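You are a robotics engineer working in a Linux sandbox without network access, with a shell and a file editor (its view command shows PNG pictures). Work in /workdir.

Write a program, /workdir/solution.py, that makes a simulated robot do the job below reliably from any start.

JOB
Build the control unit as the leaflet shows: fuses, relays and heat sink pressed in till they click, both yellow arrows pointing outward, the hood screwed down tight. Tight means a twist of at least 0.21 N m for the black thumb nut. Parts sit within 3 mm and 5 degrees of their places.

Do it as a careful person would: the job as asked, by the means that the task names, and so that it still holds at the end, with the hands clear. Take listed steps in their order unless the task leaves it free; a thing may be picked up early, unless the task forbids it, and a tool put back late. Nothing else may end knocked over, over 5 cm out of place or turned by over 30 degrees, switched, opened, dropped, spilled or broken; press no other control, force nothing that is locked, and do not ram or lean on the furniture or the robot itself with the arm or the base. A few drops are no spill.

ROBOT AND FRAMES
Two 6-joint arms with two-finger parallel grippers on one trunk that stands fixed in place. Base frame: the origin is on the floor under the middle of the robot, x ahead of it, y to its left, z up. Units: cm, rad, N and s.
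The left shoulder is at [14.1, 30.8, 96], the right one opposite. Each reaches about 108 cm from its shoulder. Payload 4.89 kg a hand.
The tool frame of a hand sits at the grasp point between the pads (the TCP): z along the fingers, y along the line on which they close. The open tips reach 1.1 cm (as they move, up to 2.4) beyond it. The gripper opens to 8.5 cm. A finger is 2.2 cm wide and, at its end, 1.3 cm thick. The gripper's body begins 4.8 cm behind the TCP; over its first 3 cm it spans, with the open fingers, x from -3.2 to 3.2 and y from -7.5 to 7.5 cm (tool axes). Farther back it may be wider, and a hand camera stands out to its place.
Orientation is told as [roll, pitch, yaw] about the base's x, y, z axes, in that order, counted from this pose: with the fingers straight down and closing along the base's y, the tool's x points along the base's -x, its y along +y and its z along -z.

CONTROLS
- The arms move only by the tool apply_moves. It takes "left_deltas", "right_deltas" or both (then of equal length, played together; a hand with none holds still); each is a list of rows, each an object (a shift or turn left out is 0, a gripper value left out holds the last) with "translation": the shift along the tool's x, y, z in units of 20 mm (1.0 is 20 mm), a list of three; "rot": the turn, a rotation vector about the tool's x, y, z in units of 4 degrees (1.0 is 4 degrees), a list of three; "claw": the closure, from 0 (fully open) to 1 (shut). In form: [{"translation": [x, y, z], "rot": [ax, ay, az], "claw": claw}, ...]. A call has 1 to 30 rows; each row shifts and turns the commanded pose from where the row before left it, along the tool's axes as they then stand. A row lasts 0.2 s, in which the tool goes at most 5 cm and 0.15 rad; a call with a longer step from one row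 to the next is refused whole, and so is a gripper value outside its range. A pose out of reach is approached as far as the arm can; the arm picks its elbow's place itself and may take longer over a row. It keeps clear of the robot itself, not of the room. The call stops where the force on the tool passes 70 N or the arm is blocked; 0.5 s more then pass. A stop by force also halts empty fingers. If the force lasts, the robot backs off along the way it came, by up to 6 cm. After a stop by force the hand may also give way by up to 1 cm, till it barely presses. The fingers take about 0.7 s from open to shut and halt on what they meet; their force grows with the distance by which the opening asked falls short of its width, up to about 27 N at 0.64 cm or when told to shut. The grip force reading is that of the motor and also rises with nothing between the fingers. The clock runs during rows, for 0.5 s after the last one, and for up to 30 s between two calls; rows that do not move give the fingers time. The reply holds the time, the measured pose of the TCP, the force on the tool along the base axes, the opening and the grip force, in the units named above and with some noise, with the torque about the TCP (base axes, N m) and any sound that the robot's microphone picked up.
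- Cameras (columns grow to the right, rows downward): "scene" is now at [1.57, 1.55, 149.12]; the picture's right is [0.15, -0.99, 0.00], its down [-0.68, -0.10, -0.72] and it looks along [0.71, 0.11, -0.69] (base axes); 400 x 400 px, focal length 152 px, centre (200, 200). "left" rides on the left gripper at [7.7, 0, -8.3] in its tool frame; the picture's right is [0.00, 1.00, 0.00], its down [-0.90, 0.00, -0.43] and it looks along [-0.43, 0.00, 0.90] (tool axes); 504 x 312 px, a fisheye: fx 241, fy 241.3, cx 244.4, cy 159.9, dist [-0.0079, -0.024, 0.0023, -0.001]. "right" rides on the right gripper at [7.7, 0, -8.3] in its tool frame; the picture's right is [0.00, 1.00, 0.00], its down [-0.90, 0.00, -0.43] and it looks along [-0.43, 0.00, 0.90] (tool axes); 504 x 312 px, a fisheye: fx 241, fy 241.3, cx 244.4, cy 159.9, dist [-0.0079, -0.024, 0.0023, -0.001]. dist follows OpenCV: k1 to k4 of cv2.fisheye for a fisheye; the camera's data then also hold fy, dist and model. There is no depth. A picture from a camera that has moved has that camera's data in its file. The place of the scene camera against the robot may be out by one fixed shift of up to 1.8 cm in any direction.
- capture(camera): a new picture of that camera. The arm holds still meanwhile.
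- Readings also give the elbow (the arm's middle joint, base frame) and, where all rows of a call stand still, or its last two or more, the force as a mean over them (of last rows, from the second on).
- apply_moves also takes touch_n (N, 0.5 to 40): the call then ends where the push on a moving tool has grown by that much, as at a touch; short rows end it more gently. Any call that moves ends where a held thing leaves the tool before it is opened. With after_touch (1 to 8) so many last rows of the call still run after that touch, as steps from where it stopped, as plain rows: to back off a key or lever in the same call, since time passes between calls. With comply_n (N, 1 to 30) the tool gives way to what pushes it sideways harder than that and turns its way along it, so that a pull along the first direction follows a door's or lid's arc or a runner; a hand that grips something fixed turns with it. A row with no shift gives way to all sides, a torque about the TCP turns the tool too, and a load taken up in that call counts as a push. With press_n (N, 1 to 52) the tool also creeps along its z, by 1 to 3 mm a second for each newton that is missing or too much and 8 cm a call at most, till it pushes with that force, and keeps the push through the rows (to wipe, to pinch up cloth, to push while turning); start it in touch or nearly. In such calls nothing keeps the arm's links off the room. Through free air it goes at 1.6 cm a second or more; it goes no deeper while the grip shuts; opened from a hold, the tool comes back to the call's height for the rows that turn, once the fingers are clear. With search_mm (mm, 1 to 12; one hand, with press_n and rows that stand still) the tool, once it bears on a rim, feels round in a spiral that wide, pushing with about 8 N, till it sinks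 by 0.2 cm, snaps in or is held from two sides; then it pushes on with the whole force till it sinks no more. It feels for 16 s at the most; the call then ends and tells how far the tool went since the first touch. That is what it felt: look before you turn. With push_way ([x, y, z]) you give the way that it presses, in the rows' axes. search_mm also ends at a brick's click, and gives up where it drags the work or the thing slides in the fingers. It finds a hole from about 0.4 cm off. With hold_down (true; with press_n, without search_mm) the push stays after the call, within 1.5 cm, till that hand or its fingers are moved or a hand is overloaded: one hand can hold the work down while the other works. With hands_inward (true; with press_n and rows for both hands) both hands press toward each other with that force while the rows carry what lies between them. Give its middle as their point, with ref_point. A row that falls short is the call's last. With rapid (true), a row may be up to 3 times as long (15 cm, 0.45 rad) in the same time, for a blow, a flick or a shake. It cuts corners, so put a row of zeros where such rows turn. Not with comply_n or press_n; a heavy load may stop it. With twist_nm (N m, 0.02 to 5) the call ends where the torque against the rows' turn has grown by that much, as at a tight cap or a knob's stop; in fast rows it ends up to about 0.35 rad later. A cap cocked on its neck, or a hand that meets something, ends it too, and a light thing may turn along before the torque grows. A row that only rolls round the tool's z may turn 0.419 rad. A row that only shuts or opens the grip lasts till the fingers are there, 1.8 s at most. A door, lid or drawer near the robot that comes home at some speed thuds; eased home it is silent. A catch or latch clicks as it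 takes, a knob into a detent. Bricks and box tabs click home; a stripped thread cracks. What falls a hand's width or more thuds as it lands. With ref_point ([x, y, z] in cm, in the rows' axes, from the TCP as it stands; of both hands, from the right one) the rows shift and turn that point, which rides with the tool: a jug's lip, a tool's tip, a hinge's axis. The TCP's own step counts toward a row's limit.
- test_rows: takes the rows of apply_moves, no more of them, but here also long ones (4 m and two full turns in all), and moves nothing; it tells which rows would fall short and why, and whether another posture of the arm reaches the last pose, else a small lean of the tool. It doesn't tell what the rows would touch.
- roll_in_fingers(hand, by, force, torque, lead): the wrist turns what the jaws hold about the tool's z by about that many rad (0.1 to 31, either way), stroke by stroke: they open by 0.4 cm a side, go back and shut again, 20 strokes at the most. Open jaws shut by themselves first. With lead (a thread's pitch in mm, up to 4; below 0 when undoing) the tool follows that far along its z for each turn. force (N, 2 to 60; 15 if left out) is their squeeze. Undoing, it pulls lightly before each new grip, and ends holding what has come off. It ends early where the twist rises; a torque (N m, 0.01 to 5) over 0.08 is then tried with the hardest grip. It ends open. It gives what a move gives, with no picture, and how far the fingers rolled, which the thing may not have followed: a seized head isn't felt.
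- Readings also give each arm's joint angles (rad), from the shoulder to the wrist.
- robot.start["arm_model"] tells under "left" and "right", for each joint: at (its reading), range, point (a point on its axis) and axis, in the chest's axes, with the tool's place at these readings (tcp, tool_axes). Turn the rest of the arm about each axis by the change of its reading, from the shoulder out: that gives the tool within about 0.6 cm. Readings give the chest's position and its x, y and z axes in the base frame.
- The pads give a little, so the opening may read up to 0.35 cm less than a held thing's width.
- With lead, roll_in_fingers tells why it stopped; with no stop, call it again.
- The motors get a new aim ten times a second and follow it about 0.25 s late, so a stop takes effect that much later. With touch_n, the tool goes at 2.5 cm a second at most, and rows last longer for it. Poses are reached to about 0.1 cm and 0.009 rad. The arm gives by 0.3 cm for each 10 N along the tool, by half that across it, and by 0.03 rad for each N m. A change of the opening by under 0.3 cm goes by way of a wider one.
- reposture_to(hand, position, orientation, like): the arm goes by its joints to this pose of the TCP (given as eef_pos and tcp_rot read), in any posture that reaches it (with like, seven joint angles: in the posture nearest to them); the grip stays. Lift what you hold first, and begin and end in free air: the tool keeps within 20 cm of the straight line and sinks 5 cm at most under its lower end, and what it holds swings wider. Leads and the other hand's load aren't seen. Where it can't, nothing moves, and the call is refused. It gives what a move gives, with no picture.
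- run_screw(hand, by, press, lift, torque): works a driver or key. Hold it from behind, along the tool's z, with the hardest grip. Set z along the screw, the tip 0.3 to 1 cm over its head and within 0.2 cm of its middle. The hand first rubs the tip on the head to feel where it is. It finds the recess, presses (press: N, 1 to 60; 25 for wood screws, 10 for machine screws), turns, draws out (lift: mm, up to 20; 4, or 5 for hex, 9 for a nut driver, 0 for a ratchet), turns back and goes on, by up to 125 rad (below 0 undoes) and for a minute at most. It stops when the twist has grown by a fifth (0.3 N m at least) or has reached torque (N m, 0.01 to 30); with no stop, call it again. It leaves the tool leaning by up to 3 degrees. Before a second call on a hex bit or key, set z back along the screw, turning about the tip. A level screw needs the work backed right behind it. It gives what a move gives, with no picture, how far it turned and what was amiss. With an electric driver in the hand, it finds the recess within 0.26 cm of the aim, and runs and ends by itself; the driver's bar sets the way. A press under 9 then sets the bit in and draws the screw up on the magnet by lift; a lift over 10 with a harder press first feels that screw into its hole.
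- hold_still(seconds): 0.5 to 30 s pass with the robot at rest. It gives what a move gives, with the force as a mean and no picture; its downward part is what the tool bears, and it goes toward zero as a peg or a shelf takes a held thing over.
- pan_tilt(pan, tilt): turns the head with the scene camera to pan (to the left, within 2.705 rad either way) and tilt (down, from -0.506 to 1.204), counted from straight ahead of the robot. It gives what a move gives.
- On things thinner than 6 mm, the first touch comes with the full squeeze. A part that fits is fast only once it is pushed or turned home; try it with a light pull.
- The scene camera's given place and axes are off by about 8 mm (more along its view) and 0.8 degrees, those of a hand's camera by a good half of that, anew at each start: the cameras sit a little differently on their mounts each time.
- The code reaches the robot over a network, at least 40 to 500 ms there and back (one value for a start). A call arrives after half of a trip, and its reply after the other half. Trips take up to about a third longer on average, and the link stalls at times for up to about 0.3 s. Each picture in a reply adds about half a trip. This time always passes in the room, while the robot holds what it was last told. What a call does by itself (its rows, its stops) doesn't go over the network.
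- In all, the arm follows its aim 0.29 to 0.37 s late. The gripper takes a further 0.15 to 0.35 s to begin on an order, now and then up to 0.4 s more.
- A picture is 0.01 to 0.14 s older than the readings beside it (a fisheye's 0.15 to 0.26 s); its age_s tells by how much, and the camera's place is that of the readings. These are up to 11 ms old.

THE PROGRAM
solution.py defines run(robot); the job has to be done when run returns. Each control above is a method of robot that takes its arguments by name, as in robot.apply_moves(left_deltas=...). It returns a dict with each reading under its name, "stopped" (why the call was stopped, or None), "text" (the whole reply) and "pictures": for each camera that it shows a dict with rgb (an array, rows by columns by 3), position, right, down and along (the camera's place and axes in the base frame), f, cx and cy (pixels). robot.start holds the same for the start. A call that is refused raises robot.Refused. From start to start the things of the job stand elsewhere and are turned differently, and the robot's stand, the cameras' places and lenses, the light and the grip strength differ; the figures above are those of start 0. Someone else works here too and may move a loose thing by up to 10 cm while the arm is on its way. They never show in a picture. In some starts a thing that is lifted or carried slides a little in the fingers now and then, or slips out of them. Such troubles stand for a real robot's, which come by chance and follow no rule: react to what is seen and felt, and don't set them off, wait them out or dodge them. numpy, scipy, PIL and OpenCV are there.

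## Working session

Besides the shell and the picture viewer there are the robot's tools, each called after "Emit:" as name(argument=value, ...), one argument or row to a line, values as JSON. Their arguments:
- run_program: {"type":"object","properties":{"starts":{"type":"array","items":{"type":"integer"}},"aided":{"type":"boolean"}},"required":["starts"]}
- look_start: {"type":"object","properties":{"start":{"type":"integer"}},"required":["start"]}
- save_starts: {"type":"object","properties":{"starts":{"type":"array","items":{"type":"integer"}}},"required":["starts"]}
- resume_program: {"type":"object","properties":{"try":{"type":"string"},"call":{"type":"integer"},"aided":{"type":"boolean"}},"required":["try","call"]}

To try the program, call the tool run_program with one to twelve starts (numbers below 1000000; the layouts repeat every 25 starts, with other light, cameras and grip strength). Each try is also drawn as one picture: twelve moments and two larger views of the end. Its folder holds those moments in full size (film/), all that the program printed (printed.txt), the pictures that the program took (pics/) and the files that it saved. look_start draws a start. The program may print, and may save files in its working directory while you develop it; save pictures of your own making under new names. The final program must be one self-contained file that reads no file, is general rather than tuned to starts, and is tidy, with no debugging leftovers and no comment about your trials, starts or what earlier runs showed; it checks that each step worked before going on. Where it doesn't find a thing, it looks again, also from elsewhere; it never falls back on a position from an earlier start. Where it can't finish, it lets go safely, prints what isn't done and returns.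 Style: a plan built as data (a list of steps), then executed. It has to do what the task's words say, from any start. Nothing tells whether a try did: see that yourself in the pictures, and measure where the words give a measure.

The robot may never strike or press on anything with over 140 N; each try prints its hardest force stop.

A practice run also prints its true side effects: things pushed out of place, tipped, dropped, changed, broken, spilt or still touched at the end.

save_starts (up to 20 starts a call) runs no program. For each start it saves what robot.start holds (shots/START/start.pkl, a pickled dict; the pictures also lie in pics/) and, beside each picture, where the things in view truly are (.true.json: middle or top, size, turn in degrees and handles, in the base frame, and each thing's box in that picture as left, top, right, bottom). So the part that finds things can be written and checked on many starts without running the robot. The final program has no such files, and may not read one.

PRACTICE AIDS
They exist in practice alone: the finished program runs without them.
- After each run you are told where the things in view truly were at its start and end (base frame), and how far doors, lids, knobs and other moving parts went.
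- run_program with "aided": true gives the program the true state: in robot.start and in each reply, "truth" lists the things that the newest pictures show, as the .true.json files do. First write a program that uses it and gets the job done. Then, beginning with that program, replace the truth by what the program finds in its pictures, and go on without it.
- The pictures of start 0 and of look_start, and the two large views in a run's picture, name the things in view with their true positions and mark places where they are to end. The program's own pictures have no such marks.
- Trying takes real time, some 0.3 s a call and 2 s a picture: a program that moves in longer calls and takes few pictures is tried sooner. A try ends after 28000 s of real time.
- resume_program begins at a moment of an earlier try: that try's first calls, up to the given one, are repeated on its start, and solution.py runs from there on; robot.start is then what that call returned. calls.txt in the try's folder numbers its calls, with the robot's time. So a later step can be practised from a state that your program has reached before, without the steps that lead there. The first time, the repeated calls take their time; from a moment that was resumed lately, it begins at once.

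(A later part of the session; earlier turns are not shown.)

```bash
cd /workdir && cat src/e_arm.py src/f_scene.py
```

```text
# ---------------------------------------------------------------- the arms

class Trouble(Exception):
    """A step did not go as planned."""


GRAIN = np.array([0.1] * 3 + [np.radians(0.5)] * 3)        # the arm follows its aim in steps of this size


class Arm:
    """One arm: its reach, its moves and its camera."""

    def __init__(self, robot, side):
        self.robot, self.side = robot, side
        model = robot.start["arm_model"][side]
        joints = np.array(model["point"]) + robot.start["chest position"]
        axes = np.array(model["axis"])
        tcp = np.array(model["tcp"]) + robot.start["chest position"]
        self.shoulder = joints[0]
        self.span = sum(np.linalg.norm(np.cross(joints[b] - joints[a], axes[1])) for a, b in ((1, 3), (3, 4)))
        self.sidestep = (joints[5] - joints[0]) @ axes[1]
        self.wrist_link = abs((joints[6] - joints[5]) @ axes[5])
        self.hand_length = abs((tcp - joints[5]) @ axes[6])
        self.lens = np.eye(4)             # the camera's true place against its given one
        self.calibrated = False
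        self.bias = np.zeros(6)           # from the readings to the pose that the pictures give
        self.sounds = ""
        self.load, self.hold = None, None  # the thing in the fingers, and its pose in the tool frame
        self.note(robot.start)

    def note(self, reply):
        self.reply = reply
        axes = Rotation.from_euler("xyz", reply[self.side + "_tcp_rot"]).as_matrix() @ DOWN
        self.read_pose = frame(reply[self.side + "_eef_pos"], axes)
        self.pose = frame(self.read_pose[:3, 3] + self.bias[:3], turn(self.bias[3:]) @ axes)
        self.opening = reply[self.side + "_gripper_width"]
        self.force = np.array(reply[self.side + "_wrist_force"])
        self.sounds += " " + str(reply.get("heard") or "")
        return reply

    def posture(self, T):
        """The bearing of the arm's plane and the two wrist joints' places for the tool pose T."""
        outer = T[:3, 3] - self.hand_length * T[:3, 2]
        way = outer - self.shoulder
        bearing = np.arctan2(way[1], way[0]) - np.arcsin(np.clip(self.sidestep / np.hypot(way[0], way[1]), -1, 1))
        across = np.r_[unit(bearing + np.pi / 2), 0]
        link = np.cross(T[:3, 2], across)
        return bearing, outer, outer - self.wrist_link * link / np.linalg.norm(link)

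    def roll(self, T):
        _, outer, inner = self.posture(T)
        link = (outer - inner) / self.wrist_link
        return np.arctan2(link @ T[:3, 1], -link @ T[:3, 0])

    def stretch(self, T):
        return np.sqrt(max(np.sum((self.posture(T)[2] - self.shoulder) ** 2) - self.sidestep ** 2, 0))

    def spare_reach(self, T):
        """By how many cm the arm could stretch farther than to T; negative where T is out of reach."""
        stretch = self.stretch(T)
        return min(self.span - stretch, stretch - 22, (2.96 - abs(self.roll(T))) * 30)

    def drawn_in(self, T, least=0.0):
        """T, moved toward the shoulder by at least this much and till it is within reach."""
        inward = np.r_[-unit(self.posture(T)[0]), 0]
        for pull in least + np.arange(60):
            if self.stretch(frame(inward * pull) @ T) < self.span - 0.7:
                break
        return frame(inward * pull) @ T

    def balls(self, T, opening, load=None, hold=None):
        """Balls that stand for the hand, the wrist and what is held, with the tool at T."""
        bearing, outer, inner = self.posture(T)
        housing = inner - np.r_[unit(bearing + np.pi / 2), 0] * self.sidestep
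        wrist = [outer + (inner - outer) * f for f in (0, 0.5, 1, 1.25)] + [inner + (housing - inner) * f for f in (0.4, 0.8, 1.25)]
        parts = [(T, hand_balls(round(opening * 10)))] + ([(T @ hold, load.shape.balls)] if load else [])
        return np.vstack([np.c_[put(pose, balls[:, :3]), balls[:, 3]] for pose, balls in parts] + [np.c_[wrist, [5.0] * len(wrist)]])

    def between(self, start, goal, step, angle=0.13):
        """Poses along the straight way to goal; the wrist rolls the way round that its range allows."""
        (yaw0, lean0), (yaw1, lean1) = yaw_and_lean(start), yaw_and_lean(goal)
        expected = self.posture(goal)[0] - self.roll(goal) - self.posture(start)[0] + self.roll(start)
        swing = expected + wrap(yaw1 - yaw0 - expected)
        shift = goal[:3, 3] - start[:3, 3]
        count = max(1, int(np.ceil(max(np.linalg.norm(shift) / step, np.hypot(swing, np.linalg.norm(lean1 - lean0)) / angle))))
        return [frame(start[:3, 3] + shift * f, hand_axes(yaw0 + swing * f, lean0 + (lean1 - lean0) * f))
                for f in np.arange(1, count + 1) / count]

    def play(self, rows, **options):
        """Runs rows; tells why they were cut short, or None."""
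        for first in range(0, len(rows), 30):
            reply = self.note(self.robot.apply_moves(**{self.side + "_deltas": rows[first:first + 30]}, **options))
            stop = reply["stopped"] or next((key for key in reply if "reach" in key), None)
            if stop and "left the tool" in stop and self.load:
                raise Trouble("the %s has slipped out" % self.load.kind)
            if stop:
                return stop
        return None

    def move(self, *goals, step=4.0, rest=2, **options):
        rows, last = [], self.pose
        for goal in goals:
            for T in self.between(last, goal, step):
                change = inv(last) @ T
                rows.append({"translation": (change[:3, 3] / 2).tolist(),
                             "rot": (Rotation.from_matrix(change[:3, :3]).as_rotvec(degrees=True) / 4).tolist()})
                last = T
        return self.play(rows + [{} for _ in range(rest)], **options)

    def go(self, *goals, **options):
        """A move that should meet nothing."""
        stop = self.move(*goals, **options)
        if stop:
            raise Trouble(stop)

    def correct(self, pose, goal):
        """Takes pose, which rides with the tool, to goal in whole steps; tells whether it was off."""
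        error = pose_error(pose, goal) / GRAIN
        change = np.trunc(error + 0.35 * np.sign(error)) * GRAIN
        if change.any():
            self.go(frame(pose[:3, 3] + change[:3], turn(change[3:]) @ pose[:3, :3]) @ inv(pose) @ self.pose, step=0.5, rest=3)
        return change.any()

    def grip(self, opening):
        self.play([{"claw": float(np.clip(1 - opening / FULL_OPENING, 0, 1))}, {}, {}])

    def press(self, force, rows, **options):
        """Pushes straight down with this force."""
        return self.play([{} for _ in range(rows)], press_n=force, push_way=(-self.pose[2, :3]).tolist(), **options)

    def look(self):
        view = View(self, self.robot.capture(camera=self.side)["pictures"][self.side])
        self.bias += 0.3 * (pose_error(self.read_pose, view.tool) - self.bias)
        self.pose = view.tool
        return view


# ---------------------------------------------------------------- what lies where

BENCH_HEIGHT = 74.0          # a first guess; the calibration measures it
FUSE_ON_REST = 1.26

# kind: (colour, least and greatest patch in cm2, height of the patch's middle, least edge match), large things first
SIGNS = {
    "chassis": ("grey", 120, 420, 0.6, 0.33),
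    "hood": ("smoke", 110, 520, 4.0, 0.28),
    "board": ("green", 50, 200, 0.2, 0.33),
    "rest": ("grey", 30, 90, 0.2, 0.33),
    "inlet": ("blue", 4, 30, 1.9, 0.35),
    "relay": ("orange", 2.5, 17, 1.4, 0.35),
    "fan": ("black", 4, 40, 2.7, 0.35),
    "nut": ("black", 2.5, 12, 1.3, 0.38),
    "fuse": ("white", 1.0, 5.5, 0.9, 0.28),
    "sink": ("metal", 2.5, 18, 1.8, 0.2),
    "spacer": ("white", 0.25, 3.2, 1.0, 0.25),
}


def tint_of(image):
    """How much greener than red, and than blue, each pixel is (logarithms)."""
    logs = np.log(image + 8)
    return logs[..., 1:2] - logs[..., [0, 2]]


def patches(mask, close=3):
    closed = cv2.morphologyEx(mask.astype(np.uint8), cv2.MORPH_CLOSE, np.ones((close, close)))
    count, labels, stats, middles = cv2.connectedComponentsWithStats(closed)
    return [(stats[i, cv2.CC_STAT_AREA], middles[i], labels, i) for i in range(1, count) if stats[i, cv2.CC_STAT_AREA] > 3]


def rectangle_of(points, z):
    """The frame (x along it, y away from the robot) and the size of the least rectangle round these points."""
    middle, size, angle = cv2.minAreaRect(points[:, :2].astype(np.float32))
    yaw = np.radians(angle) + (np.pi / 2 if size[0] < size[1] else 0)
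    return flat(*middle, z, yaw if unit(yaw + np.pi / 2) @ middle > 0 else yaw + np.pi), np.sort(size)[::-1]


def find_bench(picture):
    """The green mat as the scene camera shows it, or None."""
    image = cv2.GaussianBlur(np.asarray(picture["rgb"], np.float32), (0, 0), 1.0)
    rows, columns = np.indices(image.shape[:2])
    camera = camera_frame(picture)
    rays = np.dstack([columns - picture["cx"], rows - picture["cy"], np.full(rows.shape, picture["f"])]) @ camera[:3, :3].T
    ground = camera[:2, 3] + rays[..., :2] * (BENCH_HEIGHT - camera[2, 3]) / np.minimum(rays[..., 2:], -0.1)
    near = (np.linalg.norm(ground, axis=2) < 160) & (image[..., 1] > 50)
    tint = tint_of(image)
    tint -= np.median(tint[near], 0)
    green = near & (tint @ (1, 0.7) > 0.12) & (tint[..., 0] > 0.05) & (tint[..., 1] > -0.01)
    if green.sum() < 800:
        return None
    mat = near & (np.linalg.norm(tint - np.median(tint[green], 0), axis=2) < 0.075)
    pieces = patches(cv2.morphologyEx(mat.astype(np.uint8), cv2.MORPH_OPEN, np.ones((3, 3))), 1)
    largest = max([area for area, *_ in pieces], default=0)
    if largest < 500:
        return None
    return rectangle_of(ground[np.isin(pieces[0][2], [i for area, _, _, i in pieces if area > 0.08 * largest])], BENCH_HEIGHT)


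def silhouette(view, thing, grow=0):
    points = thing.shape.edges(put(inv(thing.pose), view.camera[:3, 3]))[0]
    mask = np.zeros(view.image.shape[:2], np.uint8)
    cv2.fillConvexPoly(mask, cv2.convexHull(np.round(view.project(put(thing.pose, points))).astype(np.int32)), 1)
    return cv2.dilate(mask, np.ones((2 * grow + 1, 2 * grow + 1))) > 0


def arrow_way(view, thing):
    """Above zero where the yellow arrow on top points along the thing's x, below zero where against it, else 0."""
    x, y = np.meshgrid(np.linspace(-1, 1, 41) * thing.shape.extent[0], np.linspace(-1.2, 1.2, 25))
    points = put(thing.pose, np.stack([x, y, np.full(x.shape, thing.shape.extent[2])], -1))
    colour = np.log(sample(view.image, view.project(points)) + 8)
    warmth = colour[..., 0] - colour[..., 2]
    yellow = warmth > (np.percentile(warmth, 97) + max(np.percentile(warmth, 30), 0)) / 2
    if np.percentile(warmth, 97) < 0.4 or view.hidden(points[yellow], ()).any():
        return 0
    off = x[yellow] - x[yellow].mean()
    skew = (off ** 3).mean() / (off ** 2).mean() ** 1.5
    return skew if abs(skew) > 0.15 else 0


def turned(pose, angles):
    return [pose @ flat(0, 0, 0, angle) for angle in angles]


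class Scene:
    """The bench and the things on it, as far as the pictures have shown them."""

    def __init__(self, bench, size):
        self.bench, self.size = bench, size
        self.level = BENCH_HEIGHT
        self.things = []
        self.wall = bench @ flat(0, size[1] / 2 - 5, 0)

    def all(self, kind):
        return [thing for thing in self.things if thing.kind == kind]

    def loose(self, kind):
        return [thing for thing in self.all(kind) if not thing.fitted]

    def near(self, thing, distance=25):
        return [other for other in self.things if other is not thing and np.linalg.norm(other.place - thing.place) < distance]

    def inside_bench(self, points):
        """How far these points lie inside the mat's edges."""
        return (self.size / 2 - np.abs(put(inv(self.bench), points)[..., :2])).min(-1)

    def clearance(self, balls, ignore=()):
        """The least gap between these balls and the wall or any thing; the bench top is left to the caller."""
        middles, radii = balls[:, :3], balls[:, 3]
        gap = (-put(inv(self.wall), middles)[:, 1] - radii).min()
        for thing in self.things:
            if thing not in ignore:
                local = put(inv(thing.pose), middles)
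                close = np.linalg.norm(np.maximum(np.abs(local) - thing.shape.extent, 0), axis=1) - radii < min(gap, 4)
                if close.any():
                    gap = min(gap, (thing.shape.distance(local[close]) - radii[close]).min())
        return min(gap, 4)

    def colours(self, view):
        """Masks of the colours that matter, judged against the mat in the same picture."""
        if view.colours is None:
            grid = view.grid(3)
            ground = view.on_level(grid, self.level)
            clear = view.inside(grid) & (view.focus[0] / np.linalg.norm(ground - view.camera[:3, 3], axis=2) > 3.2)
            clear &= ~view.hidden(ground.reshape(-1, 3), (), 0.3).reshape(clear.shape)
            inward = self.inside_bench(ground)
            within, around = view.enlarge(clear & (inward > 0.5)), view.enlarge(clear & (inward > -3))
            tint, light = tint_of(view.image), np.log(view.image + 8).mean(2)
            greenness = tint @ (1, 0.7)
            mat = within & (greenness > 0.1) & (greenness < 0.5) & (view.image[..., 1] > 60)
            if mat.sum() < 500:
                view.colours = collections.defaultdict(lambda: np.zeros_like(mat))
                return view.colours
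            usual = np.median(tint[mat & (greenness >= np.median(greenness[mat]))], 0)
            for _ in range(3):
                mat = view.enlarge(clear & (inward > -8)) & (np.linalg.norm(tint - usual, axis=2) < 0.06) & (view.image[..., 1] > 50)
                usual = np.median(tint[mat], 0)
            red, blue = np.moveaxis(usual - tint, 2, 0)
            share = mat.astype(np.float32)
            light -= ((cv2.GaussianBlur(light * share, (0, 0), 10) + 1e-3 * np.median(light[mat]))
                      / (cv2.GaussianBlur(share, (0, 0), 10) + 1e-3))
            grey = (red > 0.075) & (red < 0.26) & (blue > -0.12) & (blue < 0.22)
            yellow = (red > 0.12) & (red < 0.42) & (blue < -0.3)
            view.colours = {
                "seen": around,
                "mat": mat & (np.abs(light) < 0.3),
                "grey": within & (grey | yellow),
                "metal": within & (red > -0.05) & (red < 0.26) & ((red > 0.05) | (light < -0.2)),
                "white": around & grey & (light > 0.07),
                "black": around & ((light < -0.55) & (red > -0.07) | (light < -0.35) & (red > 0.075)) & (np.abs(blue) < 0.3),
                "smoke": around & (np.abs(red) < 0.075) & (blue > 0.05) & (blue < 0.22),
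                "green": around & (red < -0.1) & (blue < -0.02),
                "blue": around & (blue > 0.33),
                "orange": around & (red > 0.4) & (blue < -0.25),
            }
        return view.colours

    def measure_bench(self, views):
        ground = [view.on_level(np.argwhere(cv2.erode(self.colours(view)["mat"].astype(np.uint8), np.ones((5, 5))))[::7, ::-1], self.level)
                  for view in views]
        ground = put(inv(self.bench), np.vstack(ground))
        if len(ground) > 1000:
            low, high = np.percentile(ground[:, :2], (0.02, 99.98), axis=0)
            self.bench, self.size = self.bench @ flat(*(low + high) / 2, 0), high - low + 1
        for view in views:
            view.colours = None

    def find_leaflet(self, views):
        """Takes the large white sheet's near edge for the foot of the leaflet."""
        ground = [view.on_level(np.argwhere(labels == i)[::3, ::-1], self.level) for view in views
                  for area, middle, labels, i in patches(self.colours(view)["white"], 5)
                  if area > 100 * view.scale(view.on_level(middle, self.level)) ** 2]
        ground = put(inv(self.bench), np.vstack(ground + [np.zeros((0, 3))]))
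        ground = ground[ground[:, 1] > 0]
        if len(ground) > 300:
            foot = ground[ground[:, 1] < np.percentile(ground[:, 1], 0.5) + 6]
            pose = self.bench @ flat(np.percentile(foot[:, 0], (2, 98)).mean(), np.percentile(foot[:, 1], 2), 0)
            pose = scan(SHAPES["leaflet"], turned(pose, np.arange(-0.16, 0.17, 0.02)), views, 3.5)[0]
            self.things.append(Thing("leaflet", refine(SHAPES["leaflet"], pose, views, (1, 1, 0, 0, 0, 0.05))))

    def track(self, thing, views, reach, swing=0.0, others=None):
        """The pose near the known one that fits these pictures best, and how well."""
        others = self.near(thing) if others is None else others
        step = 1.5 / (max(view.scale(thing.place) for view in views) * np.hypot(*thing.shape.extent[:2]))
        count = int(np.ceil(min(swing, thing.period / 2) / step))
        pose = scan(thing.shape, turned(thing.pose, np.arange(-count, count + 1) * step), views, reach, others)[0]
        pose = refine(thing.shape, pose, views, (0.3, 0.3, 0, 0, 0, 0.05 if thing.period else 0), others)
        if thing.kind in ARROWED and views[0].scale(thing.place) > 9 and arrow_way(views[0], Thing(thing.kind, pose)) < 0:
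            pose = pose @ flat(0, 0, 0, np.pi)
        return pose, match(thing.shape, pose, views, others)

    def shift_unit(self, change):
        for thing in self.things:
            if thing.fitted:
                thing.pose = change @ thing.pose

    def share_in_view(self, thing, view, others):
        corners = put(thing.pose, thing.shape.points[::max(1, len(thing.shape.points) // 40)])
        return np.mean(view.inside(view.project(corners)) & ~view.hidden(corners, others))

    def resting_height(self, kind, place):
        if kind != "fuse":
            return self.level
        on_rest = any((np.abs(put(inv(rest.pose), place)[:2]) < rest.shape.extent[:2]).all() for rest in self.all("rest"))
        return self.level + (FUSE_ON_REST if on_rest else 0.5)

    def review(self, thing, view, others):
        """Checks a known thing against a picture: moves it a little, or forgets it where the mat is bare."""
        scale = view.scale(thing.place)
        if scale < 4 or self.share_in_view(thing, view, others) < 0.75:
            return
        pose, quality = self.track(thing, [view], 0.5 if view.arm.calibrated and thing.detail > 7 else 1.3, 0.04, others)
        colours = self.colours(view)
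        patch = silhouette(view, Thing(thing.kind, pose)) & colours["seen"]
        if quality > SIGNS[thing.kind][4] and (colours[SIGNS[thing.kind][0]] & patch).sum() > 0.15 * patch.sum():
            thing.evidence += quality
            if scale > min(thing.detail, 8):
                thing.pose, thing.detail = pose, scale
        elif scale > min(thing.detail, 8) or (colours["mat"] & patch).sum() > 0.85 * patch.sum():
            self.things.remove(thing)

    def discover(self, kind, view, larger):
        colour, least, most, height, wanted = SIGNS[kind]
        free = self.colours(view)[colour].copy()
        for thing in larger + self.all(kind):
            if free.any() and (kind, thing.kind) != ("fuse", "rest"):
                free &= ~silhouette(view, thing, 3)
        for area, middle, labels, index in patches(free, 3 if least < 30 else 7):
            place = view.on_level(middle, self.level + height)
            scale = view.scale(place)
            if not least < area / scale ** 2 < most:
                continue
            thing = Thing(kind, flat(*place[:2], self.resting_height(kind, place)))
            if least >= 30:
                outline = rectangle_of(view.on_level(np.argwhere(labels == index)[:, ::-1], self.level + height), self.level)[0]
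                starts = turned(outline, np.arange(0, thing.period, np.pi / (2 if kind == "rest" else 1)) + (np.pi / 2 if kind == "rest" else 0))
                tries = [self.track(Thing(kind, start), [view], 3.0, 0.25, larger) for start in starts]
                thing.pose, quality = max(tries, key=lambda result: result[1])
            else:
                thing.pose, quality = self.track(thing, [view], 0.4 + 0.3 * height, np.pi, larger)
            patch = silhouette(view, thing, 1)
            inner = ((labels == index) & patch).sum()
            if quality > wanted and inner > 0.65 * area and inner > (0.2 if colour in ("white", "metal") else 0.35) * patch.sum():
                thing.evidence, thing.detail = quality, scale
                self.add(thing, larger)

    def add(self, thing, larger):
        """Enters a new thing, unless a better known one of the same or a larger kind stands there."""
        for other in self.things[:]:
            if {thing.kind, other.kind} != {"fuse", "rest"} and not other.fitted and (
                    other.covers(thing.place) or thing.covers(other.place)):
                if other in larger or other.kind == thing.kind:
                    return
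                self.things.remove(other)
        self.things.append(thing)

    def notice(self, views):
        """Brings the list of things up to date with these pictures."""
        larger = [thing for thing in self.things if thing.fitted or thing.kind not in SIGNS]
        for kind in SIGNS:
            for view in views:
                for thing in self.loose(kind):
                    self.review(thing, view, larger)
                if kind not in ("chassis", "hood", "board", "rest") or not self.all(kind):
                    self.discover(kind, view, larger)
            larger += self.loose(kind)
```

```bash
cd /workdir && cat src/g_builder.py
```

```text
# ---------------------------------------------------------------- the plan

# A kind of part, the thing that takes it, its pose there, and how it is made fast.
Step = collections.namedtuple("Step", "kind host seat finish")

PLAN = [
    *[Step("spacer", "chassis", flat(*place, PLATE_TOP), "set") for place in STUDS],
    Step("board", "chassis", flat(0, 0, PLATE_TOP + SPACER_HEIGHT), "set"),
    *[Step("fuse", "board", flat(*place, 1.11), "click") for place in FUSE_CLIPS],
    Step("sink", "board", flat(*SINK_SOCKET, BOARD_TOP), "click"),
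    *[Step("relay", "board", flat(*place, BOARD_TOP), "click") for place in RELAY_SOCKETS],
    Step("inlet", "chassis", flat(*INLET_POCKET, PLATE_TOP), "set"),
    Step("fan", "chassis", flat(*FAN_POCKET, PLATE_TOP, np.pi), "set"),
    Step("hood", "chassis", flat(0, 0, PLATE_TOP), "set"),
    *[Step("nut", "hood", flat(*place, HOOD_TOP), "screw") for place in PILLARS],
]

# Where the fingertips go in the part's frame, its widths along y and x (None: not to be gripped so),
# and how far above its seat it is clear of what guides it in.
Handling = collections.namedtuple("Handling", "tips widths entry")

HANDLING = {
    "spacer": Handling((0, 0, 0.35), (1.18, None), 2.17),
    "board": Handling((-0.6, 0, 1.1), (2.8, None), 0.97),
    "fuse": Handling((0, 0, -0.35), (1.0, None), 0.6),
    "sink": Handling((0, 0, 1.15), (2.2, 3.0), 0.46),
    "relay": Handling((0, 0, 1.35), (2.1, 2.8), 0.57),
    "inlet": Handling((0, 0, 1.5), (5.0, 2.0), 0.93),
    "fan": Handling((0, 0, 3.2), (5.0, 1.5), 1.09),
    "hood": Handling((0, 0, 7.5), (1.14, None), 1.65),
    "nut": Handling((0, 0, 0.8), (2.76, None), 1.41),
}

# The tool's pose in the part's frame, the width between the pads, and how far the fingers lean along the pads.
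Grasp = collections.namedtuple("Grasp", "tool width lean")

LEANS = (0, 0.2, -0.2, 0.35, -0.35, 0.5, -0.5, 0.65, -0.65, 0.78, -0.78)
HIGH = 112.0        # the TCP's height for moves before the bench is known
HOME = {"set": 0.35, "screw": 0.95}
PUSHES = {"set": (7, 9), "click": (9, 14, 19), "screw": (6, 8)}
PITCH, THREAD, TWIST = 0.1, 0.62, 0.3
PROBES = [(0, 0), (0.15, 0), (-0.15, 0), (0, 0.12), (0, -0.12), (0.3, 0), (-0.3, 0)]
MARGIN = 1.5        # kept from all things while travelling


def raised(T, height):
    return frame((0, 0, height)) @ T


def lean_of(T):
    return np.arccos(np.clip(-T[2, 2], -1, 1))


def headroom(thing):
    """How far the hand must rise from its grasp for the fingertips to pass over the thing."""
    return thing.shape.extent[2] - HANDLING[thing.kind].tips[2] + 0.8


def symmetries(kind):
    return np.arange(0, 2 * np.pi - 0.01, PERIOD.get(kind, 2 * np.pi) or np.pi / 12)


def drawback(grasp):
    return 3 * lean_of(grasp.tool) - abs(grasp.lean) + 0.1 * grasp.width


@functools.lru_cache(None)
def grasps(kind):
    """The ways to grip a part, the plainest first. Round bars may also be gripped from the side."""
    tips, widths, _ = HANDLING[kind]
    turns = symmetries(kind) if PERIOD.get(kind) == 0 else (0, np.pi)
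    rolls = {"fuse": (0, 0.2, -0.2), "hood": (0, 0.2, -0.2, 0.4, -0.4, 0.6, -0.6)}.get(kind, (0,))
    bar = frame((0, 0, HANDLE_HEIGHT if kind == "hood" else 0))
    found = []
    for yaw, width in zip((0, np.pi / 2), widths):
        for angle, roll, lean in itertools.product(turns if width else (), rolls, LEANS[3:7] if kind == "fuse" else LEANS):
            corner = np.copysign(1.1, lean)           # the pad's lowest corner stays at the height of the tips
            tool = (bar @ nudge((0, 0, 0, roll, 0, 0)) @ inv(bar) @ frame(tips, hand_axes(yaw + angle))
                    @ nudge((corner - 1.3 * lean, 0, 0, 0, -lean, 0)) @ frame((-corner, 0, -fingertip(width))))
            found.append(Grasp(tool, width, lean))
    return sorted(found, key=drawback)


class Builder:
    """Carries out the steps of the plan."""

    def __init__(self, robot):
        self.robot = robot
        self.arms = [Arm(robot, side) for side in ("left", "right")]
        self.scene = self.fitter = self.busy = None

    # ------------------------------------------------------------ getting about

    def gap(self, arm, T):
        balls = arm.balls(T, arm.opening, arm.load, arm.hold)
        return min(self.scene.clearance(balls), (balls[:, 2] - balls[:, 3]).min() - self.scene.level)

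    def passable(self, arm, start, goal, margin):
        return all(arm.spare_reach(T) > 0.1 and self.gap(arm, T) > margin for T in arm.between(start, goal, 1.5, 0.15)[::-1])

    def route(self, arm, goal):
        """The lowest clear way to goal, or None."""
        start = arm.pose
        tight = [min(MARGIN, self.gap(arm, T)) - 0.15 for T in (start, goal)]
        if self.passable(arm, start, goal, MARGIN):
            return [goal]
        for pull in (0, 8, 18, 30):
            for height in max(start[2, 3], goal[2, 3]) + np.array([0, 1.5, 3, 5, 8, 11, 15, 20, 26]):
                up, over = (arm.drawn_in(raised(T, height - T[2, 3])) for T in (start, goal))
                way = [up] + [arm.drawn_in(T, pull) for T in (up, over) if pull] + [over, goal]
                margins = [tight[0]] + [min(*tight) if pull and i != 1 else MARGIN for i in range(len(way) - 2)] + [tight[1]]
                if all(self.passable(arm, *leg) for leg in zip([start] + way, way, margins)):
                    return way
        return None

    def travel(self, arm, goal):
        if self.busy not in (None, arm):
            self.park(self.busy)
        self.busy = arm
        way = self.route(arm, goal)
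        if way is None:
            raise Trouble("no clear way for the %s hand" % arm.side)
        arm.go(*way, step=1.6 if arm.load else 3.0, rest=3)

    def park(self, arm):
        side = np.sign(arm.shoulder[1])
        self.busy = arm
        self.travel(arm, frame((42, 36 * side, 108), hand_axes(0)))
        self.busy = None

    def viewpoint(self, arm, target, distance, yaw, lean=(0, 0)):
        """The tool pose whose camera looks at target from this far."""
        camera = frame(rotation=hand_axes(yaw, lean)) @ CAMERA_MOUNT
        return frame(target - camera[:3, 2] * distance - camera[:3, 3], hand_axes(yaw, lean))

    def usable(self, arm, T):
        return arm.spare_reach(T) > 0.7 and self.gap(arm, T) > MARGIN + 0.3

    # ------------------------------------------------------------ finding things

    def face_bench(self):
        picture, (pan, tilt) = self.robot.start["pictures"]["scene"], self.robot.start["head pan, tilt"]
        for swing in (0.4, -0.4, 0.9, -0.9, None):
            bench = find_bench(picture)
            if bench is not None:
                return Scene(*bench)
            if swing is not None:
                self.robot.pan_tilt(pan=pan + swing, tilt=tilt)
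                picture = self.robot.capture(camera="scene")["pictures"]["scene"]
        raise Trouble("the bench is not in sight")

    def overview(self, stations, height, inward, swing=0.0):
        """Pictures from above at these places along the bench."""
        scene, views = self.scene, []
        for along in stations:
            place = put(scene.bench, (along, inward - scene.size[1] / 2, height - scene.level))
            T = frame(place, hand_axes(heading(scene.bench) + np.pi / 2 + swing))
            arm = min(self.arms, key=lambda arm: arm.stretch(T) - 8 * (arm is self.busy))
            if self.usable(arm, arm.drawn_in(T)):
                self.travel(arm, arm.drawn_in(T))
                views.append(arm.look())
        return views

    def survey(self):
        self.scene = self.face_bench()
        for arm in self.arms:
            arm.go(raised(arm.pose, HIGH - arm.pose[2, 3]), rest=0)
        self.park(self.arms[1])
        self.busy = self.arms[0]
        tag("survey")  #D
        views = self.overview((-36, -12, 12, 36), HIGH, 15)
        self.scene.measure_bench(views)
        self.scene.find_leaflet(views)
        self.scene.notice(views)
        chassis = self.find("chassis")[0]
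        self.scene.wall = chassis.pose @ flat(0, 52, 0)
        self.fitter = min(self.arms, key=lambda arm: arm.stretch(frame(chassis.place, DOWN)))
        views += self.calibrate(self.fitter)
        chassis.fitted = True
        for view in views:
            view.colours = None
        for thing in self.scene.things:
            thing.detail = 0
        self.scene.notice([view for view in views if view.arm.calibrated])
        audit(self, "survey")  #D

    def find(self, kind):
        """The loose things of this kind; where none is known, the bench is searched again."""
        for height, inward, swing in ((100, 22, 0.0), (98, 10, 0.5), (98, 28, -0.5), (HIGH, 22, 0.0)):
            if self.scene.loose(kind):
                break
            tag("search")  #D
            for along in (-42, -21, 0, 21, 42):
                self.scene.notice(self.overview([along], height, inward, swing))
            audit(self, "search")  #D
        if not self.scene.loose(kind):
            raise Trouble("no %s is in sight" % kind)
        return self.scene.loose(kind)

    def calibrate(self, arm):
        """Finds how the camera sits on its mount, from pictures of the chassis taken all round it."""
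        scene, chassis, views = self.scene, self.scene.all("chassis")[0], []
        tag("calibrate")  #D
        outward = arm.posture(frame(chassis.place, DOWN))[0]
        for swing, lean, distance in ((0, (0, 0), 42), (0, (0.1, 0.5), 25), (0, (0.1, -0.5), 25), (-1.5, (0, 0), 25),
                                      (0, (0.4, 0), 28), (1.5, (0, 0), 25), (2.6, (0, 0), 25)):
            options = [arm.drawn_in(self.viewpoint(arm, chassis.place, distance + more, outward + swing, turn((0, 0, outward))[:2, :2] @ lean))
                       for more in (0, 4, 8)]
            for T in [T for T in options if self.usable(arm, T)][:1]:
                self.travel(arm, T)
                views.append(arm.look())
        others = scene.near(chassis, 30) + [chassis][:0]
        start, lens = chassis.pose, arm.lens

        def model(x, view):
            return start @ flat(*x[6:]), view.given @ lens @ nudge(x[:6])

        known = any(other.calibrated for other in self.arms)
        spread = [0.6] * 3 + [0.01] * 3 + ([0.3, 0.3, 0, 0.01] if known else [1.5, 1.5, 0.5, 0.05])
        x = solve(chassis.shape, views, model, spread, others, (12, 10, 8, 6, 4, 3, 2, 1.5))
        arm.lens, chassis.pose = lens @ nudge(x[:6]), model(x, views[0])[0]
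        quality = match(chassis.shape, chassis.pose, views, others)
        log("calibration", arm.side, x, quality, len(views))  #D
        if quality < 0.3:
            arm.lens, chassis.pose = lens, start
            raise Trouble("the pictures of the chassis do not agree")
        arm.calibrated = True
        for thing in scene.things:
            if thing is not chassis:
                thing.pose = raised(thing.pose, chassis.place[2] - scene.level)
        scene.level = chassis.place[2]
        return views

    # ------------------------------------------------------------ picking up

    def comfort(self, arm, thing, pose, grasp, slack):
        """How well the hand fits round the thing at this pose; below zero where it does not."""
        T = pose @ grasp.tool
        if min(arm.spare_reach(T), arm.spare_reach(raised(T, 4))) < 0.5:
            return -10
        balls = arm.balls(T, grasp.width + slack)
        own = (thing.shape.distance(put(inv(pose), balls[:, :3])) - balls[:, 3]).min()
        large = balls[balls[:, 3] > 1]
        gap = min(self.scene.clearance(balls, [thing]), (large[:, 2] - large[:, 3]).min() - self.scene.level - 1, 10 * own + 0.5)
        return gap + 0.1 if gap < -0.1 else min(gap + 0.1, 0.9) + 0.03 * (np.pi - abs(arm.roll(T)))

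    def seat_of(self, step):
        return self.scene.all(step.host)[0].pose @ step.seat

    def best_turn(self, arm, thing, step, grasp):
        """Of the turns in which the thing fits its seat, the best for the hand: (comfort, turn)."""
        seat = self.seat_of(step)
        return max((self.comfort(arm, thing, seat @ flat(0, 0, 0, angle), grasp, 0.4), angle) for angle in symmetries(thing.kind))

    def best_grasp(self, arm, thing, step=None, pose=None, slack=1.2):
        """The arm's best grasp of the thing, or None. Given a step, it must also serve to fit the thing."""
        best, placing = (-np.inf, None), None
        for grasp in grasps(thing.kind):
            if 2 - drawback(grasp) < best[0] or (step and grasp.lean and thing.kind not in ("hood", "fuse")):
                continue
            picking = self.comfort(arm, thing, thing.pose if pose is None else pose, grasp, slack)
            if picking > 0:
                if placing is None or thing.period:
                    placing = self.best_turn(arm, thing, step, grasp)[0] if step else 1
                if placing > 0 and picking + placing - drawback(grasp) > best[0]:
                    best = picking + placing - drawback(grasp), grasp
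        return best[1]

    def free_spot(self, arm, step):
        """The nearest pose on the mat where arm can leave its load for the fitting hand."""
        thing, scene, grasp = arm.load, self.scene, Grasp(inv(arm.hold), arm.width, 0)
        x, y, _ = (arm.pose @ arm.hold)[:3, 3]
        yaw = heading(arm.pose @ arm.hold)
        shifts = [(0, 0)] + [reach * unit(angle) for reach in range(2, 50, 2) for angle in np.linspace(0, 2 * np.pi, 6 + 2 * reach)[1:]]
        spots = [(np.hypot(*shift) + 8 * abs(swing), *shift, swing) for shift in shifts for swing in (0, 0.5, -0.5, 1.1, -1.1)]
        for _, dx, dy, swing in sorted(spots):
            pose = flat(x + dx, y + dy, scene.level + (0.5 if thing.kind == "fuse" else 0), yaw + swing)
            balls = np.c_[put(pose, thing.shape.balls[:, :3]), thing.shape.balls[:, 3]]
            if (self.fitter.stretch(frame(pose[:3, 3] + (0, 0, HANDLING[thing.kind].tips[2] + 10), DOWN)) < self.fitter.span - 1.5
                    and scene.inside_bench(balls[:, :3]).min() > 4 and scene.clearance(balls) > 2.5
                    and self.comfort(arm, thing, pose, grasp, 2) > 0.6 and self.best_grasp(self.fitter, thing, step, pose, 3)):
                return pose
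        return arm.origin

    def release(self, arm, pose, slack):
        thing = arm.load
        arm.grip(arm.width + slack)
        thing.pose, arm.load = pose, None
        self.scene.things.append(thing)
        arm.go(raised(arm.pose, headroom(thing) + 0.7), step=1.0, rest=0)

    def put_down(self, arm, step):
        spot = self.free_spot(arm, step)
        log("spot", spot[:3, 3], heading(spot))  #D
        self.travel(arm, raised(spot, MARGIN + 0.3) @ inv(arm.hold))
        arm.move(raised(spot, -1.0) @ inv(arm.hold), step=0.3, touch_n=4)
        log("down", pose_error(arm.pose @ arm.hold, spot))  #D
        self.release(arm, spot, 1.6)

    def pick(self, arm, thing, step=None):
        """Takes the thing, looking at it twice on the way."""
        scene = self.scene
        if not arm.calibrated:
            self.calibrate(arm)
        tag("hover " + thing.kind)  #D
        hover = thing.pose @ self.best_grasp(arm, thing, step).tool
        for lift in range(9, 30, 3):
            if self.usable(arm, arm.drawn_in(raised(hover, lift))):
                break
        self.travel(arm, arm.drawn_in(raised(hover, lift)))
        scene.notice([arm.look()])
        audit(self, "hover")  #D
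        choice = thing in scene.things and self.best_grasp(arm, thing, step)
        if not choice:
            raise Trouble("the %s is not where it was" % thing.kind)
        grasp, width, _ = choice
        arm.grip(width + 1.6)
        clear = headroom(thing)
        log('grasp', arm.side, width, lean_of(grasp), arm.roll(thing.pose @ grasp))  #D
        self.travel(arm, raised(thing.pose @ grasp, clear))
        tag("close " + thing.kind)  #D
        pose, quality = scene.track(thing, [arm.look()], 0.4, 0.05)
        log("close look", quality, pose_error(thing.pose, pose), versus(thing.kind, pose))  #D
        if quality < 0.2:
            raise Trouble("the %s is not where it was" % thing.kind)
        thing.pose = pose
        arm.correct(arm.pose, raised(pose @ grasp, arm.pose[2, 3] - (pose @ grasp)[2, 3]))
        if arm.move(raised(arm.pose, (pose @ grasp)[2, 3] - arm.pose[2, 3]), step=0.5, touch_n=5):
            brag("touch%.2f" % (arm.pose[2, 3] - (pose @ grasp)[2, 3]))  #D
            if arm.pose[2, 3] > (pose @ grasp)[2, 3] + 0.25:
                raise Trouble("the fingers met something above the %s" % thing.kind)
            arm.go(raised(arm.pose, 0.12))
        arm.grip(0)
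        log("gripped", arm.opening, arm.force, pose_error(arm.pose, pose @ grasp))  #D
        if abs(arm.opening + 0.15 - width) > 0.35:
            raise Trouble("the fingers did not close on the %s" % thing.kind)
        slide = put(inv(pose @ grasp), arm.pose[:3, 3]) * (1, 0, 1)
        arm.load, arm.hold, arm.width, arm.origin = thing, inv(grasp @ frame(slide)), width, pose
        scene.things.remove(thing)
        arm.go(raised(arm.pose, 2.0), step=1.0)
        tag("held " + thing.kind)  #D
        self.check_hold(arm, arm.look())

    def check_hold(self, arm, view):
        """Notices where the load has slid in the fingers."""
        thing = arm.load
        if arm.opening < arm.width - 0.5:
            raise Trouble("the %s has slipped out" % thing.kind)
        thing.pose = view.tool @ arm.hold
        keep(hold=arm.hold, kind=thing.kind, lens=arm.lens)  #D
        drops = np.arange(-0.3, 0.81, 0.05)
        qualities = np.array([match(thing.shape, raised(thing.pose, -drop), [view]) for drop in drops])
        drop, gain = drops[qualities.argmax()], qualities.max() - qualities[np.abs(drops) < 0.16].max()
        log("hold", arm.opening, qualities.max(), drop, gain, versus(thing.kind, thing.pose, view.tool))  #D
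        if gain > 0.12:
            brag("SLID%.2f" % drop)  #D
            thing.pose = raised(thing.pose, -drop)
            arm.hold = inv(view.tool) @ thing.pose

    # ------------------------------------------------------------ fitting

    def follow_unit(self, step, view, more=()):
        """Measures where the thing that takes this step's part stands now."""
        host = self.scene.all(step.host)[0]
        others = [thing for thing in self.scene.near(host) + list(more) if thing.kind != "hood" and (thing.fitted or thing in more)]
        pose, quality = self.scene.track(host, [view], 0.3, 0.01, others)
        keep(things=[(t.kind, t.pose, t.fitted) for t in self.scene.things])  #D
        log("host", quality, pose_error(host.pose, pose), versus(host.kind, pose))  #D
        if quality < 0.3:
            pose, quality = self.scene.track(host, [view], 1.2, 0.12, others)
            log("host wide", quality, pose_error(host.pose, pose), versus(host.kind, pose))  #D
            brag("WIDE")  #D
        if quality < 0.25:
            raise Trouble("the %s is not where it was" % step.host)
        self.scene.shift_unit(pose @ inv(host.pose))

    def align(self, arm, step, angle):
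        """Brings the load straight over its seat, by pictures that show both."""
        for _ in range(4):
            view = arm.look()
            self.check_hold(arm, view)
            self.follow_unit(step, view, [arm.load])
            goal = raised(self.seat_of(step), self.above_seat(arm, step)) @ flat(0, 0, 0, angle)
            log("align", pose_error(arm.load.pose, goal))  #D
            if not arm.correct(arm.load.pose, goal):
                break

    def above_seat(self, arm, step):
        return (arm.pose @ arm.hold)[2, 3] - self.seat_of(step)[2, 3]

    def push_home(self, arm, step):
        """Lowers the load and pushes it; tells whether it is home."""
        def home():
            return "snap" in arm.sounds if step.finish == "click" else self.above_seat(arm, step) < HOME[step.finish]

        arm.sounds = ""
        stop = arm.move(raised(arm.pose, -self.above_seat(arm, step) - 0.4), step=0.2, touch_n=4)
        log("lowered", stop, self.above_seat(arm, step), arm.force, brief(arm.reply))  #D
        brag("t%.2f" % self.above_seat(arm, step))  #D
        for force in PUSHES[step.finish]:
            if not home():
                stop = arm.press(force, 12)
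                log("pressed", force, stop, self.above_seat(arm, step), arm.force, brief(arm.reply))  #D
                brag("p%.2f" % self.above_seat(arm, step))  #D
        return home()

    def screw_down(self, arm, step):
        """Turns the nut down its stud till the twist shows that it is tight."""
        start, rolled = arm.pose[2, 3], 0.0
        while rolled < 60:
            reply = arm.note(self.robot.roll_in_fingers(hand=arm.side, by=10.4, force=15, torque=TWIST, lead=10 * PITCH))
            rolled += reply["fingers rolled"]
            log("rolled", rolled, self.above_seat(arm, step), arm.force, arm.reply["stopped"], brief(arm.reply))  #D
            if reply["stopped"] and "twist" in reply["stopped"]:
                break
            arm.go(raised(arm.pose, start - min(rolled / (2 * np.pi) * PITCH, THREAD) - arm.pose[2, 3]))
        brag("r%.1f" % rolled)  #D
        tag("rolled nut"); arm.look(); log(versus("nut", self.seat_of(step)))  #D

    def fit(self, arm, step):
        thing, entry = arm.load, HANDLING[step.kind].entry
        angle = self.best_turn(arm, thing, step, Grasp(inv(arm.hold), arm.width, 0))[1]
        tag("seat " + thing.kind)  #D
        goal = self.seat_of(step) @ flat(0, 0, 0, angle) @ inv(arm.hold)
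        for lift in entry + 0.7 + np.arange(12):
            if self.gap(arm, raised(goal, lift)) > 0.2:
                break
        self.travel(arm, raised(goal, lift))
        self.align(arm, step, angle)
        if lift > entry + 1:
            arm.go(raised(arm.pose, entry + 0.7 - self.above_seat(arm, step)), step=0.5, touch_n=6, rest=3)
            self.align(arm, step, angle)
        aligned = arm.pose
        for offset in PROBES:
            if any(offset):
                brag("probe")  #D
                tag("stuck " + thing.kind); arm.look(); log(versus(thing.kind, self.seat_of(step), arm.pose))  #D
                arm.go(raised(arm.pose, aligned[2, 3] - arm.pose[2, 3]), step=0.5, rest=0)
                self.align(arm, step, angle)
                arm.go(arm.pose @ frame((*offset, 0)), step=0.5, rest=3)
            if self.push_home(arm, step):
                break
        else:
            raise Trouble("the %s does not go in" % thing.kind)
        if step.finish == "screw":
            self.screw_down(arm, step)
        thing.fitted = True
        self.release(arm, self.seat_of(step) @ flat(0, 0, 0, angle), 0.4)
        self.inspect(arm, step, thing)

    def inspect(self, arm, step, thing):
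        self.travel(arm, arm.drawn_in(raised(arm.pose, 5)))
        arm.grip(FULL_OPENING)
        tag("done " + thing.kind)  #D
        view = arm.look()
        self.follow_unit(step, view)
        others = self.scene.near(thing)
        keep(pose=thing.pose, kind=thing.kind, lens=arm.lens)  #D
        pose = refine(thing.shape, thing.pose, [view], (0.05, 0.05, 0.4, 0.05, 0.05, 0.02), others)
        log("done", match(thing.shape, pose, [view], others), pose_error(thing.pose, pose), versus(thing.kind, thing.pose), arm.sounds)  #D
        if thing.kind in ARROWED: log("arrow", arrow_way(view, thing))  #D

    def recover(self, step):
        arm = self.busy
        if arm.load and arm.opening > arm.width - 0.5:
            arm.go(raised(arm.pose, 3), step=1.0)
            self.put_down(arm, step)
        else:
            lost, arm.load = arm.load, None
            arm.grip(arm.opening + 1)
            arm.go(raised(arm.pose, 3), step=1.0)
            if lost: after_slip(self, arm, lost)  #D
        arm.grip(FULL_OPENING)

    def take(self, step):
        """Picks up a part for this step; one that cannot go straight to its seat is first put within easy reach."""
        things = sorted(self.find(step.kind), key=lambda thing: np.linalg.norm(thing.place - self.seat_of(step)[:3, 3]))
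        arms = sorted(self.arms, key=lambda arm: arm is not self.fitter)
        for arm, thing in itertools.product(arms if step.kind == "hood" else arms[:1], things):
            if self.best_grasp(arm, thing, step):
                self.pick(arm, thing, step)
                return arm
        for arm, thing in itertools.product(arms, things):
            if self.best_grasp(arm, thing):
                self.pick(arm, thing)
                self.put_down(arm, step)
                self.pick(self.fitter, thing, step)
                return self.fitter
        raise Trouble("the %s is out of reach" % step.kind)

    def carry_out(self, step):
        self.fit(self.take(step), step)


def run(robot):
    builder = Builder(robot)
    builder.survey()
    for number, step in enumerate(PLAN):
        if checkpoint(builder, number): continue  #D
        for attempt in range(4):
            try:
                builder.carry_out(step)
                break
            except Trouble as trouble:
                log("TROUBLE", trouble); brag("TROUBLE(%s)" % str(trouble)[:50])  #D
                if attempt == 3:
                    raise
                builder.recover(step)
    builder.park(builder.fitter)
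```

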